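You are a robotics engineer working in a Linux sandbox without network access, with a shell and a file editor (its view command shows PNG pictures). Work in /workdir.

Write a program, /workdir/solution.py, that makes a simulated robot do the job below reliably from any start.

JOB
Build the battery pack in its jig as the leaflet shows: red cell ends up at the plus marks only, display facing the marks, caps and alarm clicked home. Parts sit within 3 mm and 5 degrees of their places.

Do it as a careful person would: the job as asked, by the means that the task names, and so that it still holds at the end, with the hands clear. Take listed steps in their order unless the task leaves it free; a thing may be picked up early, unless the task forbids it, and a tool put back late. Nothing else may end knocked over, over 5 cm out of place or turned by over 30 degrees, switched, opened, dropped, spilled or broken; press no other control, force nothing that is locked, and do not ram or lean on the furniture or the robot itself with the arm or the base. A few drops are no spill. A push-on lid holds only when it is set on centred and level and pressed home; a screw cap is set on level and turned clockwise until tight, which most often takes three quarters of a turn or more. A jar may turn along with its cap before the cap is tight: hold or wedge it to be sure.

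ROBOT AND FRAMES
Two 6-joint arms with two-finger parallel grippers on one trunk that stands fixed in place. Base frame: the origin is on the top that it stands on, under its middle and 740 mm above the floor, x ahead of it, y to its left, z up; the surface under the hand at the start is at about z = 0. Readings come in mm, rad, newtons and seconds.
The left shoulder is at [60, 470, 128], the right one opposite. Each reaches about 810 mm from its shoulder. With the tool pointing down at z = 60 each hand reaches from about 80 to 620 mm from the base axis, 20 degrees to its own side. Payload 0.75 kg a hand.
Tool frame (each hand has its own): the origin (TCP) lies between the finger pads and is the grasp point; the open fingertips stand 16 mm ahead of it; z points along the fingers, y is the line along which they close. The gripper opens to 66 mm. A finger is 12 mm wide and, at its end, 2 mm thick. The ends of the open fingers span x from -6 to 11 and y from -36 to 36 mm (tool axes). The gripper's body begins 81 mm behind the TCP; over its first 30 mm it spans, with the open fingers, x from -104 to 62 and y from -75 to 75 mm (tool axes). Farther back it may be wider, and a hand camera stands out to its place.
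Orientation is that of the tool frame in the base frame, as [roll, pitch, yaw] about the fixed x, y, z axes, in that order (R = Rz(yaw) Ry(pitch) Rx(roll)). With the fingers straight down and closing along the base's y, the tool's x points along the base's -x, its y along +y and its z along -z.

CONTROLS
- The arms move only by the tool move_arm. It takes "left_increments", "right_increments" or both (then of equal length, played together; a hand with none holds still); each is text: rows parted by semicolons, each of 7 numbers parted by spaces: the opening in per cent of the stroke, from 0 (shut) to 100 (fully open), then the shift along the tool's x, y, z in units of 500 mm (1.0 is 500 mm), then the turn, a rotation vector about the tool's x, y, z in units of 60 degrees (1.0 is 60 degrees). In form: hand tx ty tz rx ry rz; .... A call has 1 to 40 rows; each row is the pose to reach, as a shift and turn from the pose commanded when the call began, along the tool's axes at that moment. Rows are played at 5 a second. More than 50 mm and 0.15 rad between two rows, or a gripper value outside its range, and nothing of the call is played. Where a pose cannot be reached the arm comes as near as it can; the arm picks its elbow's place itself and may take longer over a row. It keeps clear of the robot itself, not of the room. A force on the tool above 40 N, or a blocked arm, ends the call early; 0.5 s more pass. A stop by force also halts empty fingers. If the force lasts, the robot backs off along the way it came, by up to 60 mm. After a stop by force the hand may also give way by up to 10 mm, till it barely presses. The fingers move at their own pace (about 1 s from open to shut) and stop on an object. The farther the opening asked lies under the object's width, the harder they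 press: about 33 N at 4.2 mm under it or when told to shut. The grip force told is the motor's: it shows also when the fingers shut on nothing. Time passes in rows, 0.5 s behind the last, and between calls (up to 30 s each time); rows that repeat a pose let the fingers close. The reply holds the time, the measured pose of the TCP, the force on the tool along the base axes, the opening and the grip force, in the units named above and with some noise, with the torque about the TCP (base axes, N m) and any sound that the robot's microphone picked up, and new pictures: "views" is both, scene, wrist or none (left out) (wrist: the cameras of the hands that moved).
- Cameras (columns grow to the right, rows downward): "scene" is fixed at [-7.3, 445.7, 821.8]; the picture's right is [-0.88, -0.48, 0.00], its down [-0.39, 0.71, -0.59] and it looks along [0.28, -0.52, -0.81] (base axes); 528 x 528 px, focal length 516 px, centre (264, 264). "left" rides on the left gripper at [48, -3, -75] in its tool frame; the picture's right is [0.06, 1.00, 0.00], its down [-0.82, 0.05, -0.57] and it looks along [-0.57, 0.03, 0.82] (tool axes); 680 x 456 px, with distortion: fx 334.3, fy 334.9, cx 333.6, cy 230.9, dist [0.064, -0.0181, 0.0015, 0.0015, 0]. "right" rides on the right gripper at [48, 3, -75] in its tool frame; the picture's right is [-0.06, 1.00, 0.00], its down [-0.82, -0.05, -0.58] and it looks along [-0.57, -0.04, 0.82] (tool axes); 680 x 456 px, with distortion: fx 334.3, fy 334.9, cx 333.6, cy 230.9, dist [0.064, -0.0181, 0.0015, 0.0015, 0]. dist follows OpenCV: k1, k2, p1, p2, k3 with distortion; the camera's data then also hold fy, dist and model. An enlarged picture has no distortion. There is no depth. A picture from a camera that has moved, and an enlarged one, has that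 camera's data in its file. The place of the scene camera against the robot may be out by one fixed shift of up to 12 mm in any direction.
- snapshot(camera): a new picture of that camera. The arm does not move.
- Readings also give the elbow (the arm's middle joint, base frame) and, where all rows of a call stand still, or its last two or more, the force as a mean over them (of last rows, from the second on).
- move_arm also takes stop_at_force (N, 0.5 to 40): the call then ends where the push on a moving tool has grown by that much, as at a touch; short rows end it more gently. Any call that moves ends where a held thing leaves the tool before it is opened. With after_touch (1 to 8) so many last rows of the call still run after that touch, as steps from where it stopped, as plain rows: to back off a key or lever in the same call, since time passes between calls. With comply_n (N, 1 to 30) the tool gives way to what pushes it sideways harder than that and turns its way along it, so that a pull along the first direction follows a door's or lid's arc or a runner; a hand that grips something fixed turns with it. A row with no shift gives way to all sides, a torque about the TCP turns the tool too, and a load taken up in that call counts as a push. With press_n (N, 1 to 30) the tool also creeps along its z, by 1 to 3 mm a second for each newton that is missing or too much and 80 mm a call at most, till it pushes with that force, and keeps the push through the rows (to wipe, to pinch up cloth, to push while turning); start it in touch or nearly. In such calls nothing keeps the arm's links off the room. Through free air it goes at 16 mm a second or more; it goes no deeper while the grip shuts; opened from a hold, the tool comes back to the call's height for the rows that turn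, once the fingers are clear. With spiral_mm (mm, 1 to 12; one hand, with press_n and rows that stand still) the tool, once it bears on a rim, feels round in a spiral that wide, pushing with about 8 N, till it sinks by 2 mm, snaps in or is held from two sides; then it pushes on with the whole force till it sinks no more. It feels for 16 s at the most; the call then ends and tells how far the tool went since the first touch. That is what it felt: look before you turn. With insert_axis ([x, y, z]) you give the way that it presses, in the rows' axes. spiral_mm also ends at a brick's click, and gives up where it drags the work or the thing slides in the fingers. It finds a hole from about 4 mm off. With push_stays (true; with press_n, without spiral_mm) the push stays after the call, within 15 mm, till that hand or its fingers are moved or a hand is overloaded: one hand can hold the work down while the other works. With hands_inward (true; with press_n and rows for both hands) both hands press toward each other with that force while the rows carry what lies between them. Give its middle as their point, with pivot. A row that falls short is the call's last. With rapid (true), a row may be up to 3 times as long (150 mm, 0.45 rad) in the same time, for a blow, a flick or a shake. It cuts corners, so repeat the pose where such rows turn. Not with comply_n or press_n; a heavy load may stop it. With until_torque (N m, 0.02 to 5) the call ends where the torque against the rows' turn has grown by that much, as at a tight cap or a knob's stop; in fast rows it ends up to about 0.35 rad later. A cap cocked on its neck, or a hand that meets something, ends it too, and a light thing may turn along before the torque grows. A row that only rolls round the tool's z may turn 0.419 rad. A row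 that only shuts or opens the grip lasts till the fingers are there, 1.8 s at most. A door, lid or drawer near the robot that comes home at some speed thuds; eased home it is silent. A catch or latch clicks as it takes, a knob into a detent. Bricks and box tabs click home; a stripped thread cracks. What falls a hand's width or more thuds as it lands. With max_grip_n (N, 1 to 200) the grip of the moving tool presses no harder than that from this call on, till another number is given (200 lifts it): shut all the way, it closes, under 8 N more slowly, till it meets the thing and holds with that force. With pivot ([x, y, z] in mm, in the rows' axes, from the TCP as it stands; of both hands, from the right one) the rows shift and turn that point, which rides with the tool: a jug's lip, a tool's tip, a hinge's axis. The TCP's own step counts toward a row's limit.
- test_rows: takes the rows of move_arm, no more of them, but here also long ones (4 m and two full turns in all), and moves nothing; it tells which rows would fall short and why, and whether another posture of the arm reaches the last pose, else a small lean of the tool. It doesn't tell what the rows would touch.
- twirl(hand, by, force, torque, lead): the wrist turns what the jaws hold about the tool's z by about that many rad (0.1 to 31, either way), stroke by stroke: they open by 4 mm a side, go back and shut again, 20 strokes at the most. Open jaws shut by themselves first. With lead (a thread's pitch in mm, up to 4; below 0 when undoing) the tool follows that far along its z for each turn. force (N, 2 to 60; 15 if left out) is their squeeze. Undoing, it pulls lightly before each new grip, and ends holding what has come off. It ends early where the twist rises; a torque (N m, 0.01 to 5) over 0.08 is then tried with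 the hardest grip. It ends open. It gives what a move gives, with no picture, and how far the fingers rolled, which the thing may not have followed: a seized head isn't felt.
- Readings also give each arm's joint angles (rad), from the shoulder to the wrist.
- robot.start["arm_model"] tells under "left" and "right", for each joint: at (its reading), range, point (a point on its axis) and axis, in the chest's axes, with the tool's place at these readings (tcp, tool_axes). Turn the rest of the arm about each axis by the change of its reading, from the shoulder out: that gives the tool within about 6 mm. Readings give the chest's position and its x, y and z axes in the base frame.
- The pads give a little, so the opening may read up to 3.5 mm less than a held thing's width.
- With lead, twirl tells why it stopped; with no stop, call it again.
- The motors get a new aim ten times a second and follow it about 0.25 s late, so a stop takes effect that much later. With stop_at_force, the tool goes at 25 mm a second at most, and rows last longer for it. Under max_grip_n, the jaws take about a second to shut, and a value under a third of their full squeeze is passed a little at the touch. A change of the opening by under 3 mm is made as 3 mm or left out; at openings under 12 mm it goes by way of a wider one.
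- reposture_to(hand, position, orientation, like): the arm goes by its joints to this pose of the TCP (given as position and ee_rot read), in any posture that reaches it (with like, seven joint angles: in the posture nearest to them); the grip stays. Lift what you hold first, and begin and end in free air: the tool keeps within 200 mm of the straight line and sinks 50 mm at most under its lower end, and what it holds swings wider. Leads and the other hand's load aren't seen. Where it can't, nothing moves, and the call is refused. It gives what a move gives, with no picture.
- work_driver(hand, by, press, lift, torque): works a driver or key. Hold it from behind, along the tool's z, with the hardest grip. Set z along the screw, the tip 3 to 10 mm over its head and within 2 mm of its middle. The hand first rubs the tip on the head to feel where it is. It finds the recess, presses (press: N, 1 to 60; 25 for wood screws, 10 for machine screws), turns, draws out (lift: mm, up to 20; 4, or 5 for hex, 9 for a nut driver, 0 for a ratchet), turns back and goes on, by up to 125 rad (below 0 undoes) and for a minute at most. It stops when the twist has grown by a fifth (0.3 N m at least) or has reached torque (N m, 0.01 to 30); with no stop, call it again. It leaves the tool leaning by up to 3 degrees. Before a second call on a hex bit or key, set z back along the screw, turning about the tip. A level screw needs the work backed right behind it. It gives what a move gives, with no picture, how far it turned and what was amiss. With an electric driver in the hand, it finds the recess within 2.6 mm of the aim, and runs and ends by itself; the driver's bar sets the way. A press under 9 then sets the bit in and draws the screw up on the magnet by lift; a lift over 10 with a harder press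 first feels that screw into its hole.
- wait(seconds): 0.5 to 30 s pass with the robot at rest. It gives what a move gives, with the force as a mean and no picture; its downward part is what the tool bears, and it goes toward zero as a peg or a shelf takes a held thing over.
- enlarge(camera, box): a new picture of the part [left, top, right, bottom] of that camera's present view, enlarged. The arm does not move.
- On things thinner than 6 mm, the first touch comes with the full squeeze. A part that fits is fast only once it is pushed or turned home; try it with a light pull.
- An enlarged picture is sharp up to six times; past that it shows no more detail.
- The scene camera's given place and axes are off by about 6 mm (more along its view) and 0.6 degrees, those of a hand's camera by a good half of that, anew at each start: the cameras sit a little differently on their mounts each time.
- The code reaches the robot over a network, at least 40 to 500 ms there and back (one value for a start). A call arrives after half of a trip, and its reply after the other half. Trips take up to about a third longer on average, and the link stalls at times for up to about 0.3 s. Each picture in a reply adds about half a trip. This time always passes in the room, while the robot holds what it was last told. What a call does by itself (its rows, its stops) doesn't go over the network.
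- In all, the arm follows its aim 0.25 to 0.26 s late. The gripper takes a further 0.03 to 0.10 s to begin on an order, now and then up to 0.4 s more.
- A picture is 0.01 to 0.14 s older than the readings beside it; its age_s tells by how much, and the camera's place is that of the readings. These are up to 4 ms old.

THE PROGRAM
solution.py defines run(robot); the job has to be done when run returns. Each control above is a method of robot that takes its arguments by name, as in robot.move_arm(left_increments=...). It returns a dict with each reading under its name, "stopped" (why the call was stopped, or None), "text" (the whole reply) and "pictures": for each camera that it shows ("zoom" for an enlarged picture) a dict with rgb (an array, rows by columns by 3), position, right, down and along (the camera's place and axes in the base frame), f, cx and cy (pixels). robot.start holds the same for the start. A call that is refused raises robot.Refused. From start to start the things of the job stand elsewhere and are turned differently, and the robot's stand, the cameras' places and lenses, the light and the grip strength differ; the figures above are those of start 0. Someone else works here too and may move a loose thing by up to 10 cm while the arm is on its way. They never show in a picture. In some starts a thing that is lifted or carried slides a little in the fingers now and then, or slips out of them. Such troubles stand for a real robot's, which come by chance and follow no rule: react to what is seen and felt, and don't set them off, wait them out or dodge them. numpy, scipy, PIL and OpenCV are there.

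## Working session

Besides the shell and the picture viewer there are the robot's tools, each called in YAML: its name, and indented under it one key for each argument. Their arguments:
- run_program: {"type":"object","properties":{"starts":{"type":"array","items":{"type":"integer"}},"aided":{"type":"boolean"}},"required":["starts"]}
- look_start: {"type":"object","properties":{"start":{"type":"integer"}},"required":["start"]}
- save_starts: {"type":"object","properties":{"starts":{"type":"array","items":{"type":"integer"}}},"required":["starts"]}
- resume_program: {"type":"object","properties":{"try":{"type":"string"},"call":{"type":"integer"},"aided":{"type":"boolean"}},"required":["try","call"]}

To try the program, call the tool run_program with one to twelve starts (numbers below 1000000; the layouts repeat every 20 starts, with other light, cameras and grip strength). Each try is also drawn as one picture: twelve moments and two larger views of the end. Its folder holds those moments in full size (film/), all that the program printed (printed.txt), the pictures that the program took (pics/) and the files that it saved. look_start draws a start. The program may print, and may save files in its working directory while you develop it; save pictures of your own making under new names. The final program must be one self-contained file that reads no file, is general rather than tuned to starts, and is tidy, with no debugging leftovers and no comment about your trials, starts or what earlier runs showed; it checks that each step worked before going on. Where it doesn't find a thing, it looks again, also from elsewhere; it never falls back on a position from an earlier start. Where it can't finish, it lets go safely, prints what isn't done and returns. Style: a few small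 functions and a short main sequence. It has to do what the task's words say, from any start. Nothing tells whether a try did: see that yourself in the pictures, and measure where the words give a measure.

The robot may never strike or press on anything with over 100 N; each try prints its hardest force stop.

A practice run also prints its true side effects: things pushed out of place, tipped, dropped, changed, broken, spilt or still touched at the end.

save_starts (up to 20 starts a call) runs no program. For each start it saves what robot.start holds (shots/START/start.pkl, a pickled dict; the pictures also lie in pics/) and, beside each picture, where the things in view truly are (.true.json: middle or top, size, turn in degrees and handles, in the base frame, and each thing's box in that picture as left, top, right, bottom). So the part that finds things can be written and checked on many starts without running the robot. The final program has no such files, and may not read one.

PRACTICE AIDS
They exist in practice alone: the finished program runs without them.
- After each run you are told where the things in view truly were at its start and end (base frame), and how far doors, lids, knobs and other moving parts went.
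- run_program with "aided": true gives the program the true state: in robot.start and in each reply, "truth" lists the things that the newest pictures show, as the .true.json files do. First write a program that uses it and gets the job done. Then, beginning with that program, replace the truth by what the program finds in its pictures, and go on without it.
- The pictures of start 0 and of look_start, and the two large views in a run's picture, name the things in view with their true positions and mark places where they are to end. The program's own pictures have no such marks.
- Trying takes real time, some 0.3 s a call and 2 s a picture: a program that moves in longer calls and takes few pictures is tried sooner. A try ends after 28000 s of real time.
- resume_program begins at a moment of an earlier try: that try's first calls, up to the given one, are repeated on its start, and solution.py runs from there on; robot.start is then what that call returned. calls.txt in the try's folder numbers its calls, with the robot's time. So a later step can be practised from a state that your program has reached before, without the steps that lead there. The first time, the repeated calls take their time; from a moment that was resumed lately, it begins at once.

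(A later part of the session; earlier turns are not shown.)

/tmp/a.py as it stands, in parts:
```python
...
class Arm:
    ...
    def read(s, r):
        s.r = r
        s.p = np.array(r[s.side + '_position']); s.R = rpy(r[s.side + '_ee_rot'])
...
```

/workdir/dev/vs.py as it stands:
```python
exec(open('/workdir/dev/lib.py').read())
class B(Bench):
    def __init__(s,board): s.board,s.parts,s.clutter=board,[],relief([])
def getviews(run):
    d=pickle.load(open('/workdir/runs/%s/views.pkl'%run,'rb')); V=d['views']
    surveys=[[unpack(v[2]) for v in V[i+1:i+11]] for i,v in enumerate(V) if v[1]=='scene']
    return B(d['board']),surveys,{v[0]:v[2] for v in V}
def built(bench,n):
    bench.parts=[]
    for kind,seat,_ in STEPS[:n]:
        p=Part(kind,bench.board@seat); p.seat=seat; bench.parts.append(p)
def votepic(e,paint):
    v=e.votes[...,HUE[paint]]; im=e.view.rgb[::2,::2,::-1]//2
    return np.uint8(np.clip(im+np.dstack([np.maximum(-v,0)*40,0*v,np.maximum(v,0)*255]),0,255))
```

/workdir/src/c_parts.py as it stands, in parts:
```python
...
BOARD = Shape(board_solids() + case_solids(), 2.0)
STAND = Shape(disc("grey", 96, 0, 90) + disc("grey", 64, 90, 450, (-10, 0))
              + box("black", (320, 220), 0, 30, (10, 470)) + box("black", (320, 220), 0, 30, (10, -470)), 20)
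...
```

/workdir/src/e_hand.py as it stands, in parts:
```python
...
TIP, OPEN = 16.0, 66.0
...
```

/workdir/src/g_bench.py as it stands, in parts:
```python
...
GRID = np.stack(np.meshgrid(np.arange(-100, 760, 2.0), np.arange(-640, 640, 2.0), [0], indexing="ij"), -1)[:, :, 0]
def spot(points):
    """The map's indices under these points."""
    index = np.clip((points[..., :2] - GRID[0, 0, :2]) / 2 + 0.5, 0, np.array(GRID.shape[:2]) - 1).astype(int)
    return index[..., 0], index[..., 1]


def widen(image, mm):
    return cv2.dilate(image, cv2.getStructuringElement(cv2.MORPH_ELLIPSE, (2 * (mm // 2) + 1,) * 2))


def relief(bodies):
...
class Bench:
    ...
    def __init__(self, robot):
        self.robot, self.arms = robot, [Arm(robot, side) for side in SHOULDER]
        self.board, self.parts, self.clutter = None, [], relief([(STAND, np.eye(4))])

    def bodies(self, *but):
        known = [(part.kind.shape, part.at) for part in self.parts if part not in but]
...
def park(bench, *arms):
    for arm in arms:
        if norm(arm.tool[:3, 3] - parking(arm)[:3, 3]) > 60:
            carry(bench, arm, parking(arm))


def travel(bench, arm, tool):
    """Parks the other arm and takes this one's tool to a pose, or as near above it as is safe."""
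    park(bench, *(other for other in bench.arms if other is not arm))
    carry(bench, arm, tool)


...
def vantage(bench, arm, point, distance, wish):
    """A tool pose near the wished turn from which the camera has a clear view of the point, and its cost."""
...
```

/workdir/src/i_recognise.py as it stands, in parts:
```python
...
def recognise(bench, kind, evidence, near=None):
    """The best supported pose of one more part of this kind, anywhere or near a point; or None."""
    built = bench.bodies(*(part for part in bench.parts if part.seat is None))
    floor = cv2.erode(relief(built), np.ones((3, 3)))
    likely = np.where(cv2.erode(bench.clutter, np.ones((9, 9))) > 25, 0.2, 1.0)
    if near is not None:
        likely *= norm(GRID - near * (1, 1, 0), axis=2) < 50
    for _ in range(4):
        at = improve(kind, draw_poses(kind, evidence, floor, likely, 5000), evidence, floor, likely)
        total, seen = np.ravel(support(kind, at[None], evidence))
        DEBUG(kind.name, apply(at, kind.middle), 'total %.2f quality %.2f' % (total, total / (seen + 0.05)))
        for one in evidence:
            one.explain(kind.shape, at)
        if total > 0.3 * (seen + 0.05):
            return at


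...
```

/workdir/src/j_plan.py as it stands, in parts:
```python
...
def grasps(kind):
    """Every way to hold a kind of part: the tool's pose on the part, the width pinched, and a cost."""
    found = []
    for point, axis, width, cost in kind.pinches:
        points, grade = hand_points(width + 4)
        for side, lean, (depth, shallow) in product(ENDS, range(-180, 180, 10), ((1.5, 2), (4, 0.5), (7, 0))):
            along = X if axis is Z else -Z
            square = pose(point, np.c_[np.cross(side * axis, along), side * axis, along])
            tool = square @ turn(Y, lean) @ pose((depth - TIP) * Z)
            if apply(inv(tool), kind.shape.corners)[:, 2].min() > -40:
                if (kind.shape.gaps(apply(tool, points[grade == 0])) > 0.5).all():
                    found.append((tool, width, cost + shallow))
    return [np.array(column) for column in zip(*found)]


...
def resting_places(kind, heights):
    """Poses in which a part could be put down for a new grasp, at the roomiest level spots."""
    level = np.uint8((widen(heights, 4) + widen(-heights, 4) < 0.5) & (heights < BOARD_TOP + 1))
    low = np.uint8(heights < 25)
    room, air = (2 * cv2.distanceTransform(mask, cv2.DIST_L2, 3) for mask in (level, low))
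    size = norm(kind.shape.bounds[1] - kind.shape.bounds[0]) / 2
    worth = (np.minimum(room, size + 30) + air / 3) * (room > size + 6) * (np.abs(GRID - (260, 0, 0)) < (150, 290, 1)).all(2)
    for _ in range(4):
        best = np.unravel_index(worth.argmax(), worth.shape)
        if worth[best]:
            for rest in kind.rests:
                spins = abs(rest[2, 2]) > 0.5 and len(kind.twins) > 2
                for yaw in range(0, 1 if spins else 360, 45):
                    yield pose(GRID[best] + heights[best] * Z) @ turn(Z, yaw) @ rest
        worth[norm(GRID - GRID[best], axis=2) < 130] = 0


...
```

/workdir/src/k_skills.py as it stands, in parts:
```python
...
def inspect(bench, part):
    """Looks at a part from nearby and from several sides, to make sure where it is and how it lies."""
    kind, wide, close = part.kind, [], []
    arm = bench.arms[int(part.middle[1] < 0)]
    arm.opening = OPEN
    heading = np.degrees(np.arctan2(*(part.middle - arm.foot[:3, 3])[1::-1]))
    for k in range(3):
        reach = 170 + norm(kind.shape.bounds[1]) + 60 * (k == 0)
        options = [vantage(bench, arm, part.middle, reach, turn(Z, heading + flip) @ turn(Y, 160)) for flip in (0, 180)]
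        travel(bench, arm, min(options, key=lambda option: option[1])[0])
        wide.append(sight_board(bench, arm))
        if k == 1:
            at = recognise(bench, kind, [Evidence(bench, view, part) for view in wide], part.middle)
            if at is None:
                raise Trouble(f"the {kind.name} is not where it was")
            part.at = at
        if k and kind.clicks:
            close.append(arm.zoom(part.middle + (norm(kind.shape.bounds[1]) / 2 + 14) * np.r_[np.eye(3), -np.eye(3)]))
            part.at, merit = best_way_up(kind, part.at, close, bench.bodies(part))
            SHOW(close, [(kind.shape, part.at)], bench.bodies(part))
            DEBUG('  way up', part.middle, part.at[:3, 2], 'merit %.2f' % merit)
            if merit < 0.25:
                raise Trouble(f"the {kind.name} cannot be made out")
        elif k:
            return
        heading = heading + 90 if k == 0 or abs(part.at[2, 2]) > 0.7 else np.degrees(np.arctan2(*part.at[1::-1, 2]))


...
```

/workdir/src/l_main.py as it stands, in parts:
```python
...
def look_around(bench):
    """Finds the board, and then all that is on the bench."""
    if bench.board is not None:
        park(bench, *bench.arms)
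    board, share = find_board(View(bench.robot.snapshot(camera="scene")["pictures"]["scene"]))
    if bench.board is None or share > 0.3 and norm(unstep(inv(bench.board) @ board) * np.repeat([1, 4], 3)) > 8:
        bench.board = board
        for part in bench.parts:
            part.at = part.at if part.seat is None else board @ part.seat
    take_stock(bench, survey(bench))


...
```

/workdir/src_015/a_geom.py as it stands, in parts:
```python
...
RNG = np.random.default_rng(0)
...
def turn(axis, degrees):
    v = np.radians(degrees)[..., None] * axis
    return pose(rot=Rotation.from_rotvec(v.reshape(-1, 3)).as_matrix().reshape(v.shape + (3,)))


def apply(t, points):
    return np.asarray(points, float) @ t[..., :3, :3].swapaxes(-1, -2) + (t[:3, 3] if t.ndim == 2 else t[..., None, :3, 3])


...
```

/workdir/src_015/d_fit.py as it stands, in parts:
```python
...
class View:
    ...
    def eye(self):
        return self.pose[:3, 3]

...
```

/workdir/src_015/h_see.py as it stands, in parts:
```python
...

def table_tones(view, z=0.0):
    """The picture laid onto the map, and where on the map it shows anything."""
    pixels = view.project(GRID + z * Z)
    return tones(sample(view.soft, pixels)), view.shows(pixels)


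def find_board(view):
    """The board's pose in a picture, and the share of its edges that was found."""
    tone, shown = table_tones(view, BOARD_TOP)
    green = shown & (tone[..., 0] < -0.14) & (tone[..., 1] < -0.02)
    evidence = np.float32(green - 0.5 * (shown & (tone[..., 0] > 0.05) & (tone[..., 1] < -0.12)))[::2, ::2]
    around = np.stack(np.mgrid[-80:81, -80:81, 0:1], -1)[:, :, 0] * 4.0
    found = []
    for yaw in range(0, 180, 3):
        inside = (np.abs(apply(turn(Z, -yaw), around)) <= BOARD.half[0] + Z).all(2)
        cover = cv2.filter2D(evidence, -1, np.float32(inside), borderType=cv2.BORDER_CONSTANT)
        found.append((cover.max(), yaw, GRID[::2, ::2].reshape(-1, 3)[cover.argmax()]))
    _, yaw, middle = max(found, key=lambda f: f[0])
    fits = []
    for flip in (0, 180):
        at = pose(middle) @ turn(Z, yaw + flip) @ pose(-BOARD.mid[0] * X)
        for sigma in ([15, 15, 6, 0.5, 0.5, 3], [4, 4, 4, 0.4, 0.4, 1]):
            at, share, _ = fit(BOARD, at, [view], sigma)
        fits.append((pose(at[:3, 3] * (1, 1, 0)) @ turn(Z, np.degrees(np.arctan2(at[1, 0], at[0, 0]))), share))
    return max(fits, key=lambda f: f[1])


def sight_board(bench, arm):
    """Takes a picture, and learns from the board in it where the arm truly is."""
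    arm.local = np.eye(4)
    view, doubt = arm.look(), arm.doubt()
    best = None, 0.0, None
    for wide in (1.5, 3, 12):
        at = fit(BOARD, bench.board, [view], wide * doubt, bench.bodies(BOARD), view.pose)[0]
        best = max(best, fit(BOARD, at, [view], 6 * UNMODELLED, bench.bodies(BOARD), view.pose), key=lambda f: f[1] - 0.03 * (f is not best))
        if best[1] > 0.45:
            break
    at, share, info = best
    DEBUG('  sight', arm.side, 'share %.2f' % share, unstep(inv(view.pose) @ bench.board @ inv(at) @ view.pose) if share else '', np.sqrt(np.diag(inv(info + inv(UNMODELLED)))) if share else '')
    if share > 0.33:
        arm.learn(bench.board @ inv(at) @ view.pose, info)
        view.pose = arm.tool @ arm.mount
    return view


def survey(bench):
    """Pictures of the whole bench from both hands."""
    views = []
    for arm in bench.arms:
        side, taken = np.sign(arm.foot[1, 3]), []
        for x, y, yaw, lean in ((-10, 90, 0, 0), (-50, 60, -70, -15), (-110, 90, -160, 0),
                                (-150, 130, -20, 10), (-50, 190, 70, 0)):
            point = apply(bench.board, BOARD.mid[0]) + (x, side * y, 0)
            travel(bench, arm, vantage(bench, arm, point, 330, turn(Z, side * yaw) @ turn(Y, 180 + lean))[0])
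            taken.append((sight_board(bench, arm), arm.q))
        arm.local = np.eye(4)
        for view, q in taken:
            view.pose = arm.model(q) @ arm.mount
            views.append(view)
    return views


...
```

View /tmp/m.png

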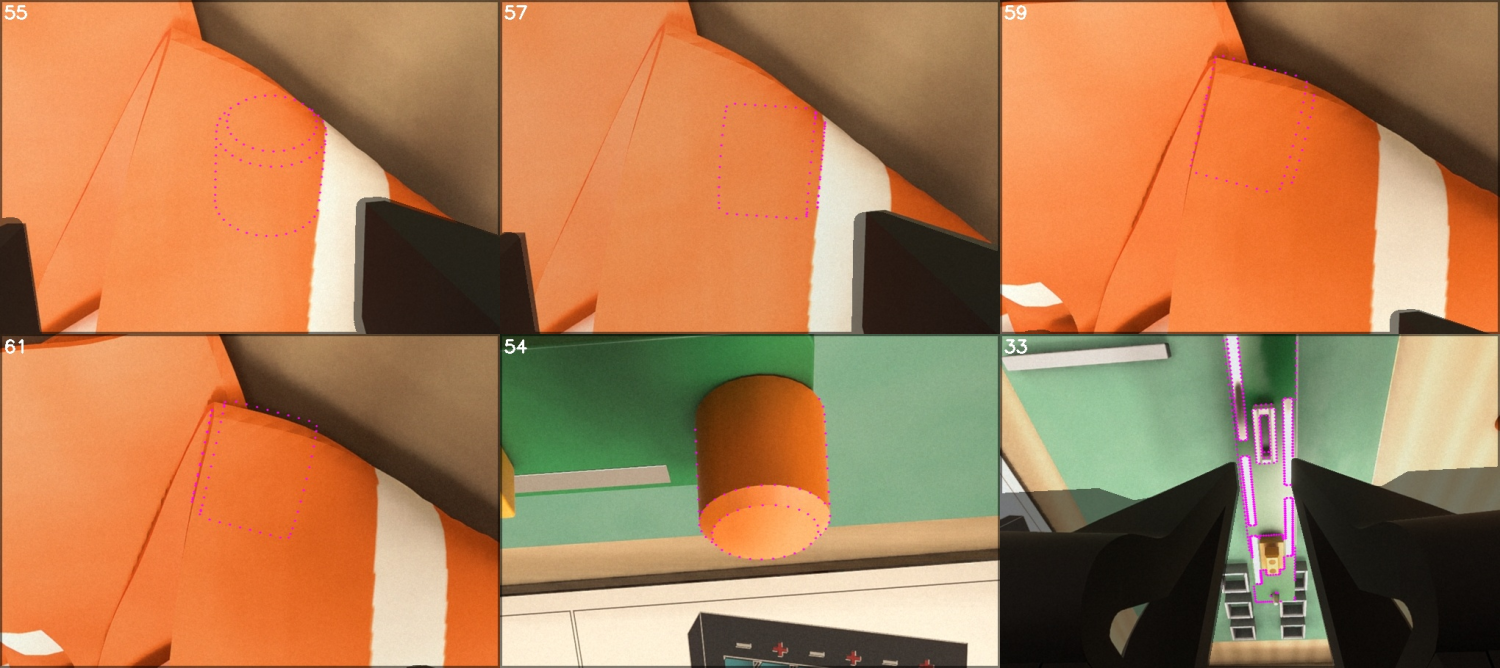

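View /workdir/runs/016_start113/film.png

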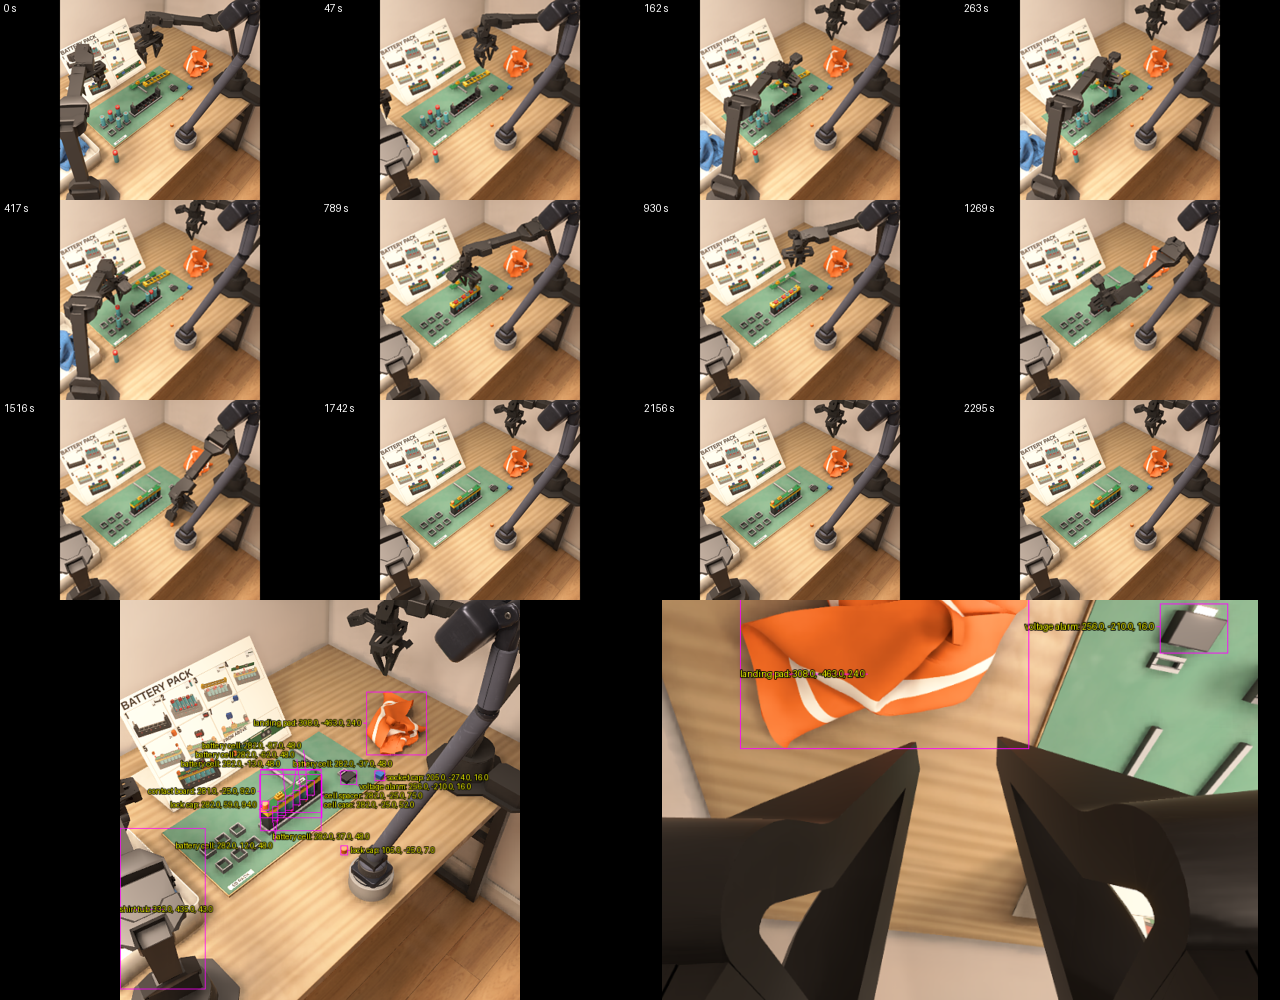

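```bash
cd /workdir && cat dev/stock.py dev/lib.py | head -70; python - <<'E'
import re
p='src/h_see.py'; s=open(p).read()
old=s[s.index('def survey(bench):'):s.index('        arm.local = np.eye(4)\n        for view, q in taken')]
new='''def survey(bench, vary):
    """Pictures of the whole bench from both hands. With vary, they are taken from somewhat other places."""
    views = []
    for arm in bench.arms:
        side, taken, arm.opening = np.sign(arm.foot[1, 3]), [], OPEN
        for x, y, yaw, lean in VIEWPOINTS + vary * RNG.uniform(-25, 25, VIEWPOINTS.shape) * (1, 1, 1, 0):
            point = apply(bench.board, BOARD.mid[0]) + (x, side * y, 0)
            travel(bench, arm, vantage(bench, arm, point, 330, turn(Z, side * yaw) @ turn(Y, 180 + lean))[0])
            taken.append((sight_board(bench, arm), arm.q))
'''
s=s.replace(old,new)
s=s.replace('''def table_tones(''','''# Where the left hand looks, from the board's middle, and how it is turned and leant. The right one mirrors it.
VIEWPOINTS = np.array([(-10, 90, 0, 0), (-50, 60, -70, -15), (-110, 90, -160, 0), (-160, 240, -90, 0),
                       (-150, 130, -20, 10), (-230, 240, 0, 0), (-50, 190, 70, 0), (-20, 150, 135, 0)])


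def table_tones(''',1)
open(p,'w').write(s)
E
```

```text
"""take_stock on stored surveys, against the truth."""
__name__='x'
exec(open('/workdir/dev/gt.py').read()); exec(open('/workdir/dev/vs.py').read())
G=pickle.load(open('dev/gt.pkl','rb')); log=[]
def DEBUG(*a): log.append(a)
def job(i):
    log.clear(); t0=time.time()
    if i<11:
        f=RUNS[i]; d=load(f); b=B(d['board']); views=d['survey']; T=[(g[0],g[1]) for g in G[f]]
    else:
        b,S,V=getviews('016_start109'); built(b,10); views=S[i-10]
        T=[('alarm',pose((132.8,-188.5,0))@turn(Z,180)),('socket cap',pose((42,-280,-1.4)))]
    take_stock(b,views); out='%2d %.0fs '%(i,time.time()-t0); KK={k.name:k for k in KINDS}
    for name,at in T:
        k=KK[name]; m=apply(at,k.middle); c=[p for p in b.parts if p.kind is k and p.seat is None]
        if not c: out+=' MISSING(%s)'%name; continue
        p=min(c,key=lambda p:norm(p.middle-m)); e=norm(p.middle-m); a=angle(p.at[:3,2],at[:3,2]) if not k.clicks else 0
        if k is CONTACT: a=max(a,angle(p.at[:3,1],at[:3,1]))
        if e>5 or a>10: out+=' %s@%s e%.0f a%.0f;'%(name,np.rint(m).astype(int),e,a)
    low=sorted((float(l[2].split()[3]),float(l[2].split()[1]),l[0]) for l in log if len(l)==3)[:3]
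    return out+'  low '+str(low)
import multiprocessing as mp, __main__
job.__module__='__main__'; __main__.job=job
with mp.get_context('fork').Pool(2) as P:
    for r in P.imap(job,[int(a) for a in sys.argv[1:]] or range(14)): print(r,flush=True)
import sys, json, pickle, glob, os, time
OFFLINE=True
sys.path.insert(0, '/workdir/dev')
from mont import mont
for f in [g[9:] for g in sorted(glob.glob('/workdir/src/*.py'))]:
    exec(compile(open('/workdir/' + f).read(), f, 'exec'))
exec(open('/workdir/dev/dbg.py').read())
def loadpic(png):
    d = json.load(open(png[:-4] + '.json')); d['rgb'] = np.ascontiguousarray(cv2.imread(png)[:, :, ::-1]); return d
def overlay(view, bodies, scale=2, crop=None):
    im = cv2.resize(view.rgb[:, :, ::-1], None, fx=scale, fy=scale, interpolation=cv2.INTER_CUBIC)
    for i, (s, at) in enumerate(bodies):
        _, px, n, pa = visible_edges(view, s, at, bodies[:i] + bodies[i + 1:])
        for p in (px + 0.5) * scale - 0.5:
            cv2.circle(im, tuple(np.int32(np.rint(p * 16))), 16, (255, 0, 255), -1, cv2.LINE_AA, 4)
    if crop: im = im[int(crop[1] * scale):int(crop[3] * scale), int(crop[0] * scale):int(crop[2] * scale)]
    return im
def locate(view, shape, at, sigma, others=(), coarse=True):
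    frame = pose(view.eye)
    new, share, info = fit(shape, at, [view], sigma, others, frame, coarse)
    view.pose = at @ inv(new) @ view.pose
    return share, info
from scipy.spatial import cKDTree
def bundle(make, D, free, items, spacing, widths=(4,4,3,3,2.5,2,1.5,1.2), sigd=1.0, span=14):
    D = dict(D); D0 = dict(D)
    for it, width in enumerate(widths):
        S = Shape(make(D), spacing)
        T0 = np.array(make(D), float)[:, :6]
        dT = [(np.array(make({**D, k: D[k] + 0.01}), float)[:, :6] - T0) / 0.01 for k in free]
        K = len(free); A = np.eye(K) / sigd ** 2 * 10.0; b = -np.array([D[k] - D0[k] for k in free]) / sigd ** 2 * 10; sh = []; back = []
        for I in items:
            at = I['at']; R_, J_, W_, E_ = [], [], [], []
            for v in I['views']:
                pt, px, n, pa = visible_edges(v, S, at, I.get('others', ()))
                if len(pt) < 10: continue
                loc = apply(inv(at), pt)
                corner, rounded, _ = S.edges_from(apply(inv(at), v.eye))
                idx = cKDTree(rounded).query(loc)[1]; loc = corner[idx]
                own = np.where(idx < len(S.edges[3]), S.edges[3][np.minimum(idx, len(S.edges[3]) - 1)], np.abs(S.gaps(loc) + 1e3 * ~S.round).argmin(1))
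                c = np.clip((loc - S.lo[own]) / (S.hi[own] - S.lo[own]), 0, 1)
                rows = edge_rows(v, pt, n, at)
                J_.append(np.stack([((d[own, :3] * (1 - c) + d[own, 3:] * c) * rows[:, :3]).sum(1) for d in dT], 1)); R_.append(rows)
                st, w = edge_response(v, px, n, pa, span)
                where, worth = nearest_peaks(st, w, np.zeros(len(px)), width); W_.append(worth); E_.append(where)
            if not R_: continue
```

```bash
cd /workdir && python - <<'E'
def sub(p,a,b):
    s=open(p).read(); assert a in s,(p,a); open(p,'w').write(s.replace(a,b,1))
sub('src/l_main.py','''    if bench.board is not None:
        park(bench, *bench.arms)
''','''    again = bench.board is not None
    if again:
        park(bench, *bench.arms)
''')
sub('src/l_main.py','if bench.board is None or share','if not again or share')
sub('src/l_main.py','survey(bench))','survey(bench, again))')
sub('src/g_bench.py','''        self.board, self.parts, self.clutter = None, [], relief([(STAND, np.eye(4))])
''','''        self.board, self.parts, self.clutter = None, [], relief([(STAND, np.eye(4))])
        self.mistaken = []  # the finds that a closer look did not bear out
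''')
sub('src/i_recognise.py','''    likely = np.where(cv2.erode(bench.clutter, np.ones((9, 9))) > 25, 0.2, 1.0)
    if near is not None:
        likely *= norm(GRID - near * (1, 1, 0), axis=2) < 50
''','''    likely = possible = np.where(cv2.erode(bench.clutter, np.ones((9, 9))) > 25, 0.2, 1.0)
    for part in bench.mistaken:
        likely = likely / (1 + (part.kind is kind) * around(part.middle, 40))
    if near is not None:
        likely = possible * around(near, 50)
''')
sub('src/i_recognise.py','''        if total > 0.3 * (seen + 0.05):''','''        if total * possible[spot(apply(at, kind.middle))] > 0.3 * (seen + 0.05):''')
sub('src/g_bench.py','''def widen(image, mm):''','''def around(point, mm):
    return norm(GRID - point * (1, 1, 0), axis=2) < mm


def widen(image, mm):''')
sub('src/j_plan.py','worth[norm(GRID - GRID[best], axis=2) < 130] = 0','worth[around(GRID[best], 130)] = 0')
sub('src/h_see.py','''    around = np.stack(''','''    window = np.stack(''')
sub('src/h_see.py','''turn(Z, -yaw), around)''','''turn(Z, -yaw), window)''')
sub('src/k_skills.py','''            if merit < 0.25:
''','''            if merit < 0.25:
                bench.mistaken.append(part)
''')
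sub('src/j_plan.py','((1.5, 2), (4, 0.5), (7, 0))','((1.5, 4), (4, 0.5), (7, 0))')
sub('dev/vs.py','s.board,s.parts,s.clutter=board,[],relief([])','s.board,s.parts,s.clutter,s.mistaken=board,[],relief([]),[]')
E
python dev/stock.py 2>&1 | tail -20; python dev/build.py dev/dbg.py; python -c "import solution"
```

```text
 0 16s   low [(0.74, 0.58, 'cell'), (0.79, 0.91, 'contact board'), (0.84, 0.33, 'cell')]
 1 16s   low [(0.59, 0.3, 'alarm'), (0.65, 0.97, 'contact board'), (0.76, 0.29, 'cell')]
 2 16s   low [(0.61, 0.45, 'lock cap'), (0.63, 1.29, 'contact board'), (0.73, 0.39, 'cell')]
 3 16s   low [(0.65, 0.78, 'contact board'), (0.74, 0.29, 'cell'), (0.76, 1.34, 'alarm')]
 4 15s   low [(0.66, 0.88, 'contact board'), (0.75, 0.24, 'cell'), (0.81, 0.5, 'cell')]
 5 15s  spacer@[ 339 -230   24] e2 a21;  low [(0.55, 0.82, 'contact board'), (0.82, 0.53, 'cell'), (0.85, 0.61, 'lock cap')]
 6 15s  cell@[316 166  47] e3 a11;  low [(0.69, 0.51, 'contact board'), (0.73, 0.34, 'cell'), (0.79, 0.47, 'lock cap')]
 7 14s   low [(0.56, 0.76, 'contact board'), (0.77, 0.43, 'cell'), (0.87, 0.96, 'alarm')]
 8 15s  cell@[ 67 259  37] e7 a3;  low [(0.63, 0.74, 'contact board'), (0.69, 0.17, 'cell'), (0.84, 1.42, 'alarm')]
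 9 15s  spacer@[191 -38  15] e7 a1;  low [(0.57, 0.41, 'alarm'), (0.64, 0.26, 'cell'), (0.68, 0.96, 'contact board')]
10 15s  contact board@[377 -23  28] e6 a3; socket cap@[  27 -264    9] e6 a0;  low [(0.66, 0.92, 'contact board'), (0.78, 0.77, 'cell'), (0.79, 0.78, 'alarm')]
11 8s   low [(0.64, 0.3, 'alarm'), (0.81, 0.22, 'socket cap')]
12 8s   low [(0.64, 0.3, 'alarm'), (0.81, 0.22, 'socket cap')]
13 8s   low [(0.65, 0.31, 'alarm'), (0.81, 0.22, 'socket cap')]
```

run_program:
  starts: [124,126,136,133,129,122,138,134]
  aided: true

```text
start 124: the program ran to its end; ended at 2218 s after 1463 calls; force stops 0; side effects: none; picture: runs/017_start124/film.png
truly, at the start (base frame, mm): battery cell middle [302.0, 286.0, 10.0], turned 0.0 degrees; battery cell middle [265.0, 117.0, 44.0], turned -65.0 degrees; battery cell middle [427.0, 152.0, 44.0], turned -140.0 degrees; battery cell middle [265.0, 162.0, 44.0], turned -15.0 degrees; battery cell middle [405.0, 67.0, 44.0], turned -178.0 degrees; battery cell middle [325.0, 207.0, 44.0], turned 35.0 degrees; cell spacer middle [136.0, -144.0, 8.0], turned -122.0 degrees; contact board middle [392.0, -61.0, 25.0], turned -63.0 degrees; lock cap middle [244.0, -82.0, 16.0], turned -3.0 degrees; lock cap middle [252.0, -151.0, 16.0], turned 99.0 degrees; socket cap middle [137.0, -298.0, 7.0], turned 70.0 degrees; voltage alarm middle [285.0, -215.0, 25.0], turned -90.0 degrees; cell case middle [282.0, -25.0, 52.0], turned -90.0 degrees; green project board middle [327.0, -25.0, 12.0], turned -90.0 degrees; battery pack leaflet middle [592.0, -34.0, 133.0], turned -95.0 degrees; blue club t-shirt middle [342.0, 428.0, 39.0], its own corners (two of the hem, then the upper outer ends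) [[347.0, 509.0, 6.0], [364.0, 433.0, 5.0], [243.0, 412.0, 5.0], [415.0, 489.0, 7.0]], the middle of its top edge [289.0, 336.0, 6.0], 17% lying open
truly, at the end (base frame, mm): battery cell middle [283.0, 38.0, 48.0], turned 164.0 degrees; battery cell middle [283.0, -37.0, 48.0], turned -40.0 degrees; battery cell middle [283.0, -63.0, 48.0], turned -87.0 degrees; battery cell middle [283.0, 13.0, 48.0], turned -96.0 degrees; battery cell middle [283.0, -12.0, 48.0], turned 148.0 degrees; battery cell middle [283.0, -87.0, 48.0], turned 72.0 degrees; cell spacer middle [283.0, -25.0, 75.0], turned -90.0 degrees; contact board middle [283.0, -25.0, 92.0], turned -90.0 degrees; lock cap middle [283.0, -108.0, 94.0], turned 107.0 degrees; lock cap middle [283.0, 59.0, 94.0], turned 169.0 degrees; socket cap middle [283.0, 15.0, 102.0], turned 90.0 degrees; voltage alarm middle [283.0, -57.0, 102.0], turned -90.0 degrees; blue club t-shirt middle [342.0, 428.0, 39.0], its own corners (two of the hem, then the upper outer ends) [[347.0, 509.0, 6.0], [364.0, 433.0, 5.0], [243.0, 412.0, 5.0], [415.0, 489.0, 7.0]], the middle of its top edge [289.0, 336.0, 6.0], 17% lying open; landing pad middle [308.0, -463.0, 24.0], its own corners [[316.0, -469.0, 1.0], [233.0, -375.0, 10.0], [296.0, -412.0, 90.0], [411.0, -577.0, 1.0]], 19% lying open; shirt tub middle [332.0, 438.0, 43.0], turned 180.0 degrees; cell case middle [283.0, -25.0, 52.0], turned -90.0 degrees
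Trying again: the contact board is not where it was.
The pack is built.

start 126: the program ran to its end; ended at 3122 s after 1594 calls; force stops 0; side effects: none; picture: runs/017_start126/film.png
truly, at the start (base frame, mm): battery cell middle [296.0, 285.0, 10.0], turned 0.0 degrees; battery cell middle [265.0, 117.0, 44.0], turned -65.0 degrees; battery cell middle [387.0, 183.0, 44.0], turned -116.0 degrees; battery cell middle [265.0, 162.0, 44.0], turned -15.0 degrees; battery cell middle [382.0, 44.0, 44.0], turned 106.0 degrees; battery cell middle [325.0, 207.0, 44.0], turned 35.0 degrees; cell spacer middle [183.0, 36.0, 15.0], turned -67.0 degrees; contact board middle [423.0, -137.0, 27.0], turned -90.0 degrees; lock cap middle [142.0, -131.0, 7.0], turned 78.0 degrees; voltage alarm middle [276.0, -148.0, 16.0], turned -92.0 degrees; cell case middle [282.0, -25.0, 52.0], turned -90.0 degrees; green project board middle [327.0, -25.0, 12.0], turned -90.0 degrees; battery pack leaflet middle [579.0, -21.0, 133.0], turned -89.0 degrees; blue club t-shirt middle [342.0, 428.0, 39.0], its own corners (two of the hem, then the upper outer ends) [[347.0, 509.0, 6.0], [364.0, 433.0, 5.0], [243.0, 412.0, 5.0], [415.0, 488.0, 7.0]], the middle of its top edge [289.0, 336.0, 6.0], 17% lying open; shirt tub middle [332.0, 437.0, 43.0], turned 180.0 degrees
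truly, at the end (base frame, mm): battery cell middle [283.0, 38.0, 48.0], turned 101.0 degrees; battery cell middle [283.0, -37.0, 48.0], turned -42.0 degrees; battery cell middle [282.0, -12.0, 48.0], turned 101.0 degrees; battery cell middle [283.0, 13.0, 48.0], turned -64.0 degrees; battery cell middle [283.0, -62.0, 48.0], turned 138.0 degrees; battery cell middle [283.0, -87.0, 48.0], turned -65.0 degrees; cell spacer middle [283.0, -24.0, 75.0], turned -90.0 degrees; contact board middle [283.0, -24.0, 92.0], turned -90.0 degrees; lock cap middle [283.0, -108.0, 94.0], turned 63.0 degrees; lock cap middle [282.0, 59.0, 94.0], turned -145.0 degrees; voltage alarm middle [277.0, -148.0, 16.0], turned -92.0 degrees; blue club t-shirt middle [342.0, 428.0, 39.0], its own corners (two of the hem, then the upper outer ends) [[347.0, 509.0, 6.0], [364.0, 433.0, 5.0], [243.0, 412.0, 5.0], [415.0, 488.0, 7.0]], the middle of its top edge [289.0, 336.0, 6.0], 17% lying open; shirt tub middle [332.0, 437.0, 43.0], turned 180.0 degrees; landing pad middle [308.0, -463.0, 24.0], its own corners [[316.0, -469.0, 1.0], [233.0, -375.0, 10.0], [296.0, -412.0, 90.0], [411.0, -577.0, 1.0]], 19% lying open; cell case middle [283.0, -24.0, 52.0], turned -90.0 degrees; green project board middle [327.0, -25.0, 12.0], turned -90.0 degrees
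Trying again: the fingers cannot get at the alarm.
Trying again: the fingers cannot get at the alarm.
Trying again: the fingers cannot get at the alarm.
Trying again: the fingers cannot get at the alarm.
Trying again: the fingers cannot get at the alarm.
Trying again: the fingers cannot get at the alarm.
Not built in: alarm, socket cap.

start 136: the program ran to its end; ended at 1836 s after 1408 calls; force stops 0; side effects: none; picture: runs/017_start136/film.png
truly, at the start (base frame, mm): battery cell middle [302.0, 335.0, 10.0], turned 0.0 degrees; battery cell middle [265.0, 167.0, 44.0], turned -65.0 degrees; battery cell middle [373.0, 185.0, 44.0], turned 13.0 degrees; battery cell middle [265.0, 212.0, 44.0], turned -15.0 degrees; battery cell middle [412.0, 150.0, 44.0], turned 167.0 degrees; battery cell middle [325.0, 257.0, 44.0], turned 35.0 degrees; cell spacer middle [368.0, -23.0, 25.0], turned 98.0 degrees; contact board middle [423.0, -87.0, 27.0], turned -90.0 degrees; lock cap middle [238.0, -52.0, 16.0], turned 146.0 degrees; lock cap middle [183.0, -69.0, 7.0], turned -141.0 degrees; socket cap middle [248.0, -229.0, 16.0], turned 86.0 degrees; voltage alarm middle [308.0, -147.0, 16.0], turned -58.0 degrees; cell case middle [282.0, 25.0, 52.0], turned -90.0 degrees; blue club t-shirt middle [342.0, 478.0, 39.0], its own corners (two of the hem, then the upper outer ends) [[347.0, 559.0, 6.0], [365.0, 483.0, 5.0], [243.0, 462.0, 5.0], [415.0, 539.0, 7.0]], the middle of its top edge [289.0, 386.0, 6.0], 17% lying open; green project board middle [327.0, 25.0, 12.0], turned -90.0 degrees; shirt tub middle [332.0, 488.0, 43.0], turned 180.0 degrees
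truly, at the end (base frame, mm): battery cell middle [283.0, 88.0, 48.0], turned 180.0 degrees; battery cell middle [283.0, 13.0, 48.0], turned 76.0 degrees; battery cell middle [283.0, 38.0, 48.0], turned 41.0 degrees; battery cell middle [283.0, 63.0, 48.0], turned -76.0 degrees; battery cell middle [283.0, -12.0, 48.0], turned 149.0 degrees; battery cell middle [283.0, -37.0, 48.0], turned -63.0 degrees; cell spacer middle [283.0, 26.0, 75.0], turned 90.0 degrees; contact board middle [283.0, 26.0, 92.0], turned -90.0 degrees; lock cap middle [283.0, -58.0, 94.0], turned -139.0 degrees; lock cap middle [283.0, 109.0, 94.0], turned 130.0 degrees; socket cap middle [283.0, 66.0, 102.0], turned 90.0 degrees; voltage alarm middle [283.0, -6.0, 102.0], turned -90.0 degrees; landing pad middle [307.0, -413.0, 24.0], its own corners [[316.0, -419.0, 1.0], [233.0, -325.0, 10.0], [296.0, -362.0, 90.0], [411.0, -527.0, 1.0]], 19% lying open; cell case middle [283.0, 26.0, 52.0], turned -90.0 degrees; green project board middle [327.0, 25.0, 12.0], turned -90.0 degrees
The pack is built.

start 133: the program crashed; ended at 1083 s after 891 calls; force stops 0; side effects: cells contacts is still touched; picture: runs/017_start133/film.png
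truly, at the start (base frame, mm): battery cell middle [143.0, 281.0, 35.0], turned -43.0 degrees; battery cell middle [265.0, 117.0, 44.0], turned -65.0 degrees; battery cell middle [325.0, 162.0, 44.0], turned -40.0 degrees; battery cell middle [265.0, 162.0, 44.0], turned -15.0 degrees; battery cell middle [325.0, 117.0, 44.0], turned 10.0 degrees; battery cell middle [325.0, 207.0, 44.0], turned 35.0 degrees; cell spacer middle [374.0, -195.0, 26.0], turned -92.0 degrees; contact board middle [423.0, -137.0, 27.0], turned -90.0 degrees; lock cap middle [105.0, -25.0, 7.0], turned -85.0 degrees; lock cap middle [187.0, -189.0, 8.0], turned 83.0 degrees; socket cap middle [205.0, -274.0, 16.0], turned -173.0 degrees; voltage alarm middle [256.0, -210.0, 16.0], turned 90.0 degrees; cell case middle [282.0, -25.0, 52.0], turned -90.0 degrees; green project board middle [327.0, -25.0, 12.0], turned -90.0 degrees; battery pack leaflet middle [594.0, -21.0, 133.0], turned -89.0 degrees; blue club t-shirt middle [342.0, 426.0, 39.0], its own corners (two of the hem, then the upper outer ends) [[347.0, 507.0, 6.0], [365.0, 431.0, 5.0], [244.0, 410.0, 5.0], [415.0, 487.0, 7.0]], the middle of its top edge [289.0, 334.0, 6.0], 17% lying open
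truly, at the end (base frame, mm): battery cell middle [283.0, 38.0, 48.0], turned 66.0 degrees; battery cell middle [282.0, 12.0, 48.0], turned -19.0 degrees; battery cell middle [283.0, -62.0, 48.0], turned -24.0 degrees; battery cell middle [283.0, -87.0, 48.0], turned -10.0 degrees; battery cell middle [283.0, -13.0, 48.0], turned 73.0 degrees; battery cell middle [282.0, -37.0, 48.0], turned -46.0 degrees; cell spacer middle [283.0, -25.0, 75.0], turned 90.0 degrees; contact board middle [283.0, -25.0, 97.0], turned -90.0 degrees; lock cap middle [105.0, -25.0, 7.0], turned -85.0 degrees; lock cap middle [187.0, -189.0, 8.0], turned 83.0 degrees; socket cap middle [205.0, -274.0, 16.0], turned -173.0 degrees; voltage alarm middle [256.0, -210.0, 16.0], turned 90.0 degrees; cell case middle [283.0, -25.0, 52.0], turned -90.0 degrees; green project board middle [327.0, -25.0, 12.0], turned -90.0 degrees; shirt tub middle [332.0, 435.0, 43.0], turned 180.0 degrees; battery pack leaflet middle [594.0, -21.0, 133.0], turned -89.0 degrees
Trying again: the contact board does not go in.
Traceback (most recent call last):
  File "solution.py", line 1527, in run
    try: real_run(SPY[0])
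         ~~~~~~~~^^^^^^^^
  File "solution.py", line 1462, in run
    free_hands(bench)
    ~~~~~~~~~~^^^^^^^
  File "solution.py", line 1415, in free_hands
    places = (np.array(list(resting_places(part.kind, heights)))[:, None] @ part.kind.twins).reshape(-1, 4, 4)
              ~~~~~~~~~~~~~~~~~~~~~~~~~~~~~~~~~~~~~~~~~~~~~~~~~~~~~~~~~~~~^~~~~~~~~~~~~~~~~
ValueError: matmul: Input operand 1 has a mismatch in its core dimension 0, with gufunc signature (n?,k),(k,m?)->(n?,m?) (size 4 is different from 1)

start 129: the program ran to its end; ended at 2306 s after 1621 calls; force stops 0; side effects: none; picture: runs/017_start129/film.png
truly, at the start (base frame, mm): battery cell middle [134.0, 56.0, 35.0], turned 102.0 degrees; battery cell middle [265.0, 117.0, 44.0], turned -65.0 degrees; battery cell middle [325.0, 162.0, 44.0], turned -40.0 degrees; battery cell middle [265.0, 162.0, 44.0], turned -15.0 degrees; battery cell middle [360.0, 105.0, 44.0], turned 121.0 degrees; battery cell middle [325.0, 207.0, 44.0], turned 35.0 degrees; cell spacer middle [132.0, -145.0, 8.0], turned 57.0 degrees; contact board middle [385.0, -23.0, 23.0], turned -80.0 degrees; lock cap middle [252.0, -182.0, 16.0], turned -73.0 degrees; lock cap middle [257.0, -229.0, 16.0], turned -147.0 degrees; socket cap middle [33.0, -264.0, 7.0], turned 13.0 degrees; voltage alarm middle [316.0, -247.0, 16.0], turned -73.0 degrees; cell case middle [282.0, -25.0, 52.0], turned -90.0 degrees; green project board middle [327.0, -25.0, 12.0], turned -90.0 degrees; battery pack leaflet middle [571.0, -29.0, 133.0], turned -91.0 degrees; landing pad middle [308.0, -463.0, 24.0], its own corners [[316.0, -469.0, 1.0], [233.0, -375.0, 10.0], [296.0, -412.0, 90.0], [411.0, -577.0, 1.0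]], 19% lying open
truly, at the end (base frame, mm): battery cell middle [283.0, -62.0, 48.0], turned -98.0 degrees; battery cell middle [283.0, -37.0, 48.0], turned 40.0 degrees; battery cell middle [283.0, -11.0, 48.0], turned 165.0 degrees; battery cell middle [283.0, -87.0, 48.0], turned 46.0 degrees; battery cell middle [283.0, 39.0, 48.0], turned 148.0 degrees; battery cell middle [283.0, 14.0, 48.0], turned -75.0 degrees; cell spacer middle [283.0, -24.0, 75.0], turned 90.0 degrees; contact board middle [282.0, -24.0, 92.0], turned -90.0 degrees; lock cap middle [283.0, 59.0, 94.0], turned -103.0 degrees; lock cap middle [283.0, -108.0, 94.0], turned -105.0 degrees; socket cap middle [282.0, 16.0, 102.0], turned 90.0 degrees; voltage alarm middle [283.0, -56.0, 102.0], turned -90.0 degrees; blue club t-shirt middle [342.0, 426.0, 39.0], its own corners (two of the hem, then the upper outer ends) [[346.0, 507.0, 6.0], [365.0, 431.0, 5.0], [243.0, 410.0, 5.0], [415.0, 487.0, 7.0]], the middle of its top edge [289.0, 334.0, 6.0], 17% lying open; shirt tub middle [332.0, 435.0, 43.0], turned -180.0 degrees; landing pad middle [308.0, -463.0, 24.0], its own corners [[316.0, -469.0, 1.0], [233.0, -375.0, 10.0], [296.0, -412.0, 90.0], [411.0, -577.0, 1.0]], 19% lying open; cell case middle [283.0, -24.0, 52.0], turned -90.0 degrees
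Trying again: the alarm is not where it was.
Trying again: the alarm cannot be made out.
The pack is built.

start 122: the program ran to its end; ended at 1846 s after 1307 calls; force stops 0; side effects: none; picture: runs/017_start122/film.png
truly, at the start (base frame, mm): battery cell middle [208.0, 220.0, 44.0], turned 58.0 degrees; battery cell middle [265.0, 117.0, 44.0], turned -65.0 degrees; battery cell middle [386.0, 155.0, 44.0], turned 147.0 degrees; battery cell middle [265.0, 162.0, 44.0], turned -15.0 degrees; battery cell middle [376.0, 105.0, 44.0], turned -15.0 degrees; battery cell middle [325.0, 207.0, 44.0], turned 35.0 degrees; cell spacer middle [363.0, -137.0, 26.0], turned -90.0 degrees; contact board middle [177.0, -72.0, 12.0], turned 94.0 degrees; lock cap middle [280.0, -173.0, 16.0], turned 93.0 degrees; lock cap middle [182.0, -213.0, 8.0], turned -94.0 degrees; socket cap middle [102.0, -209.0, 7.0], turned -26.0 degrees; voltage alarm middle [314.0, -191.0, 16.0], turned 64.0 degrees; cell case middle [282.0, -25.0, 52.0], turned -90.0 degrees; green project board middle [327.0, -25.0, 12.0], turned -90.0 degrees; battery pack leaflet middle [588.0, -16.0, 133.0], turned -87.0 degrees; blue club t-shirt middle [342.0, 426.0, 39.0], its own corners (two of the hem, then the upper outer ends) [[347.0, 507.0, 6.0], [365.0, 431.0, 5.0], [244.0, 410.0, 5.0], [415.0, 487.0, 7.0]], the middle of its top edge [289.0, 334.0, 6.0], 17% lying open
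truly, at the end (base frame, mm): battery cell middle [283.0, 37.0, 48.0], turned 169.0 degrees; battery cell middle [283.0, 12.0, 48.0], turned -77.0 degrees; battery cell middle [283.0, -13.0, 48.0], turned 24.0 degrees; cell spacer middle [282.0, -26.0, 75.0], turned -90.0 degrees; contact board middle [282.0, -26.0, 92.0], turned -90.0 degrees; lock cap middle [282.0, -109.0, 94.0], turned 176.0 degrees; lock cap middle [283.0, 58.0, 94.0], turned 60.0 degrees; socket cap middle [283.0, 14.0, 102.0], turned 89.0 degrees; voltage alarm middle [282.0, -58.0, 102.0], turned -90.0 degrees; blue club t-shirt middle [342.0, 426.0, 39.0], its own corners (two of the hem, then the upper outer ends) [[347.0, 507.0, 6.0], [365.0, 431.0, 5.0], [244.0, 410.0, 5.0], [415.0, 487.0, 7.0]], the middle of its top edge [289.0, 334.0, 6.0], 17% lying open; landing pad middle [307.0, -463.0, 24.0], its own corners [[316.0, -469.0, 1.0], [233.0, -375.0, 10.0], [296.0, -412.0, 90.0], [411.0, -577.0, 1.0]], 19% lying open; shirt tub middle [332.0, 435.0, 43.0], turned 180.0 degrees; cell case middle [282.0, -25.0, 52.0], turned -90.0 degrees
Trying again: the lock cap is not where it was.
The pack is built.

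start 138: the program ran to its end; ended at 1845 s after 1273 calls; force stops 0; side effects: none; picture: runs/017_start138/film.png
truly, at the start (base frame, mm): battery cell middle [210.0, 227.0, 44.0], turned -99.0 degrees; battery cell middle [265.0, 117.0, 44.0], turned -65.0 degrees; battery cell middle [388.0, 148.0, 44.0], turned 87.0 degrees; battery cell middle [265.0, 162.0, 44.0], turned -15.0 degrees; battery cell middle [360.0, 105.0, 44.0], turned -160.0 degrees; battery cell middle [325.0, 207.0, 44.0], turned 35.0 degrees; cell spacer middle [363.0, -137.0, 26.0], turned -90.0 degrees; contact board middle [423.0, -137.0, 27.0], turned -90.0 degrees; lock cap middle [162.0, -147.0, 7.0], turned -151.0 degrees; lock cap middle [186.0, -245.0, 8.0], turned 86.0 degrees; socket cap middle [140.0, -231.0, 7.0], turned -141.0 degrees; voltage alarm middle [309.0, -153.0, 16.0], turned -59.0 degrees; cell case middle [282.0, -25.0, 52.0], turned -90.0 degrees; green project board middle [327.0, -25.0, 12.0], turned -90.0 degrees; battery pack leaflet middle [589.0, -54.0, 133.0], turned -90.0 degrees; blue club t-shirt middle [342.0, 426.0, 39.0], its own corners (two of the hem, then the upper outer ends) [[346.0, 507.0, 6.0], [365.0, 431.0, 5.0], [243.0, 410.0, 5.0], [415.0, 487.0, 7.0]], the middle of its top edge [289.0, 334.0, 6.0], 17% lying open
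truly, at the end (base frame, mm): battery cell middle [283.0, 38.0, 48.0], turned 74.0 degrees; battery cell middle [283.0, -62.0, 48.0], turned -89.0 degrees; battery cell middle [283.0, -87.0, 48.0], turned -58.0 degrees; cell spacer middle [282.0, -24.0, 75.0], turned -90.0 degrees; contact board middle [283.0, -25.0, 92.0], turned -90.0 degrees; lock cap middle [282.0, -108.0, 94.0], turned -32.0 degrees; lock cap middle [282.0, 59.0, 94.0], turned -150.0 degrees; socket cap middle [283.0, 15.0, 102.0], turned 89.0 degrees; voltage alarm middle [283.0, -57.0, 102.0], turned -90.0 degrees; blue club t-shirt middle [342.0, 426.0, 39.0], its own corners (two of the hem, then the upper outer ends) [[346.0, 507.0, 6.0], [365.0, 431.0, 5.0], [243.0, 410.0, 5.0], [415.0, 487.0, 7.0]], the middle of its top edge [289.0, 334.0, 6.0], 17% lying open; shirt tub middle [332.0, 435.0, 43.0], turned -180.0 degrees; landing pad middle [308.0, -463.0, 24.0], its own corners [[316.0, -469.0, 1.0], [233.0, -375.0, 10.0], [296.0, -412.0, 90.0], [411.0, -577.0, 1.0]], 19% lying open; cell case middle [282.0, -25.0, 52.0], turned -90.0 degrees; green project board middle [327.0, -25.0, 12.0], turned -90.0 degrees
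The pack is built.

start 134: the program ran to its end; ended at 1780 s after 1189 calls; force stops 0; side effects: none; picture: runs/017_start134/film.png
truly, at the start (base frame, mm): battery cell middle [162.0, 154.0, 35.0], turned 178.0 degrees; battery cell middle [265.0, 117.0, 44.0], turned -65.0 degrees; battery cell middle [325.0, 162.0, 44.0], turned -40.0 degrees; battery cell middle [265.0, 162.0, 44.0], turned -15.0 degrees; battery cell middle [350.0, 108.0, 44.0], turned 55.0 degrees; battery cell middle [325.0, 207.0, 44.0], turned 35.0 degrees; cell spacer middle [186.0, -30.0, 15.0], turned 107.0 degrees; contact board middle [423.0, -137.0, 27.0], turned -90.0 degrees; lock cap middle [100.0, -67.0, 7.0], turned 23.0 degrees; socket cap middle [192.0, -257.0, 12.0], turned -180.0 degrees; voltage alarm middle [285.0, -215.0, 25.0], turned -90.0 degrees; cell case middle [282.0, -25.0, 52.0], turned -90.0 degrees; green project board middle [327.0, -25.0, 12.0], turned -90.0 degrees; blue club t-shirt middle [342.0, 426.0, 39.0], its own corners (two of the hem, then the upper outer ends) [[346.0, 507.0, 6.0], [365.0, 431.0, 5.0], [243.0, 410.0, 5.0], [415.0, 487.0, 7.0]], the middle of its top edge [289.0, 334.0, 6.0], 17% lying open; shirt tub middle [332.0, 435.0, 43.0], turned -180.0 degrees; battery pack leaflet middle [587.0, -3.0, 133.0], turned -90.0 degrees
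truly, at the end (base frame, mm): battery cell middle [283.0, -62.0, 48.0], turned 116.0 degrees; battery cell middle [283.0, -37.0, 48.0], turned -63.0 degrees; battery cell middle [283.0, 38.0, 48.0], turned -88.0 degrees; battery cell middle [283.0, 13.0, 48.0], turned 72.0 degrees; battery cell middle [283.0, -12.0, 48.0], turned 66.0 degrees; battery cell middle [283.0, -87.0, 48.0], turned 82.0 degrees; cell spacer middle [282.0, -25.0, 75.0], turned 90.0 degrees; contact board middle [283.0, -24.0, 92.0], turned -90.0 degrees; lock cap middle [283.0, 59.0, 94.0], turned -64.0 degrees; lock cap middle [283.0, -108.0, 94.0], turned -147.0 degrees; socket cap middle [283.0, 16.0, 102.0], turned 90.0 degrees; voltage alarm middle [283.0, -56.0, 102.0], turned -90.0 degrees; blue club t-shirt middle [342.0, 426.0, 39.0], its own corners (two of the hem, then the upper outer ends) [[346.0, 507.0, 6.0], [365.0, 431.0, 5.0], [243.0, 410.0, 5.0], [415.0, 487.0, 7.0]], the middle of its top edge [289.0, 334.0, 6.0], 17% lying open; shirt tub middle [332.0, 435.0, 43.0], turned -180.0 degrees; landing pad middle [308.0, -463.0, 24.0], its own corners [[316.0, -469.0, 1.0], [233.0, -375.0, 10.0], [296.0, -412.0, 90.0], [411.0, -577.0, 1.0]], 19% lying open; cell case middle [283.0, -25.0, 52.0], turned -90.0 degrees
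The pack is built.
```

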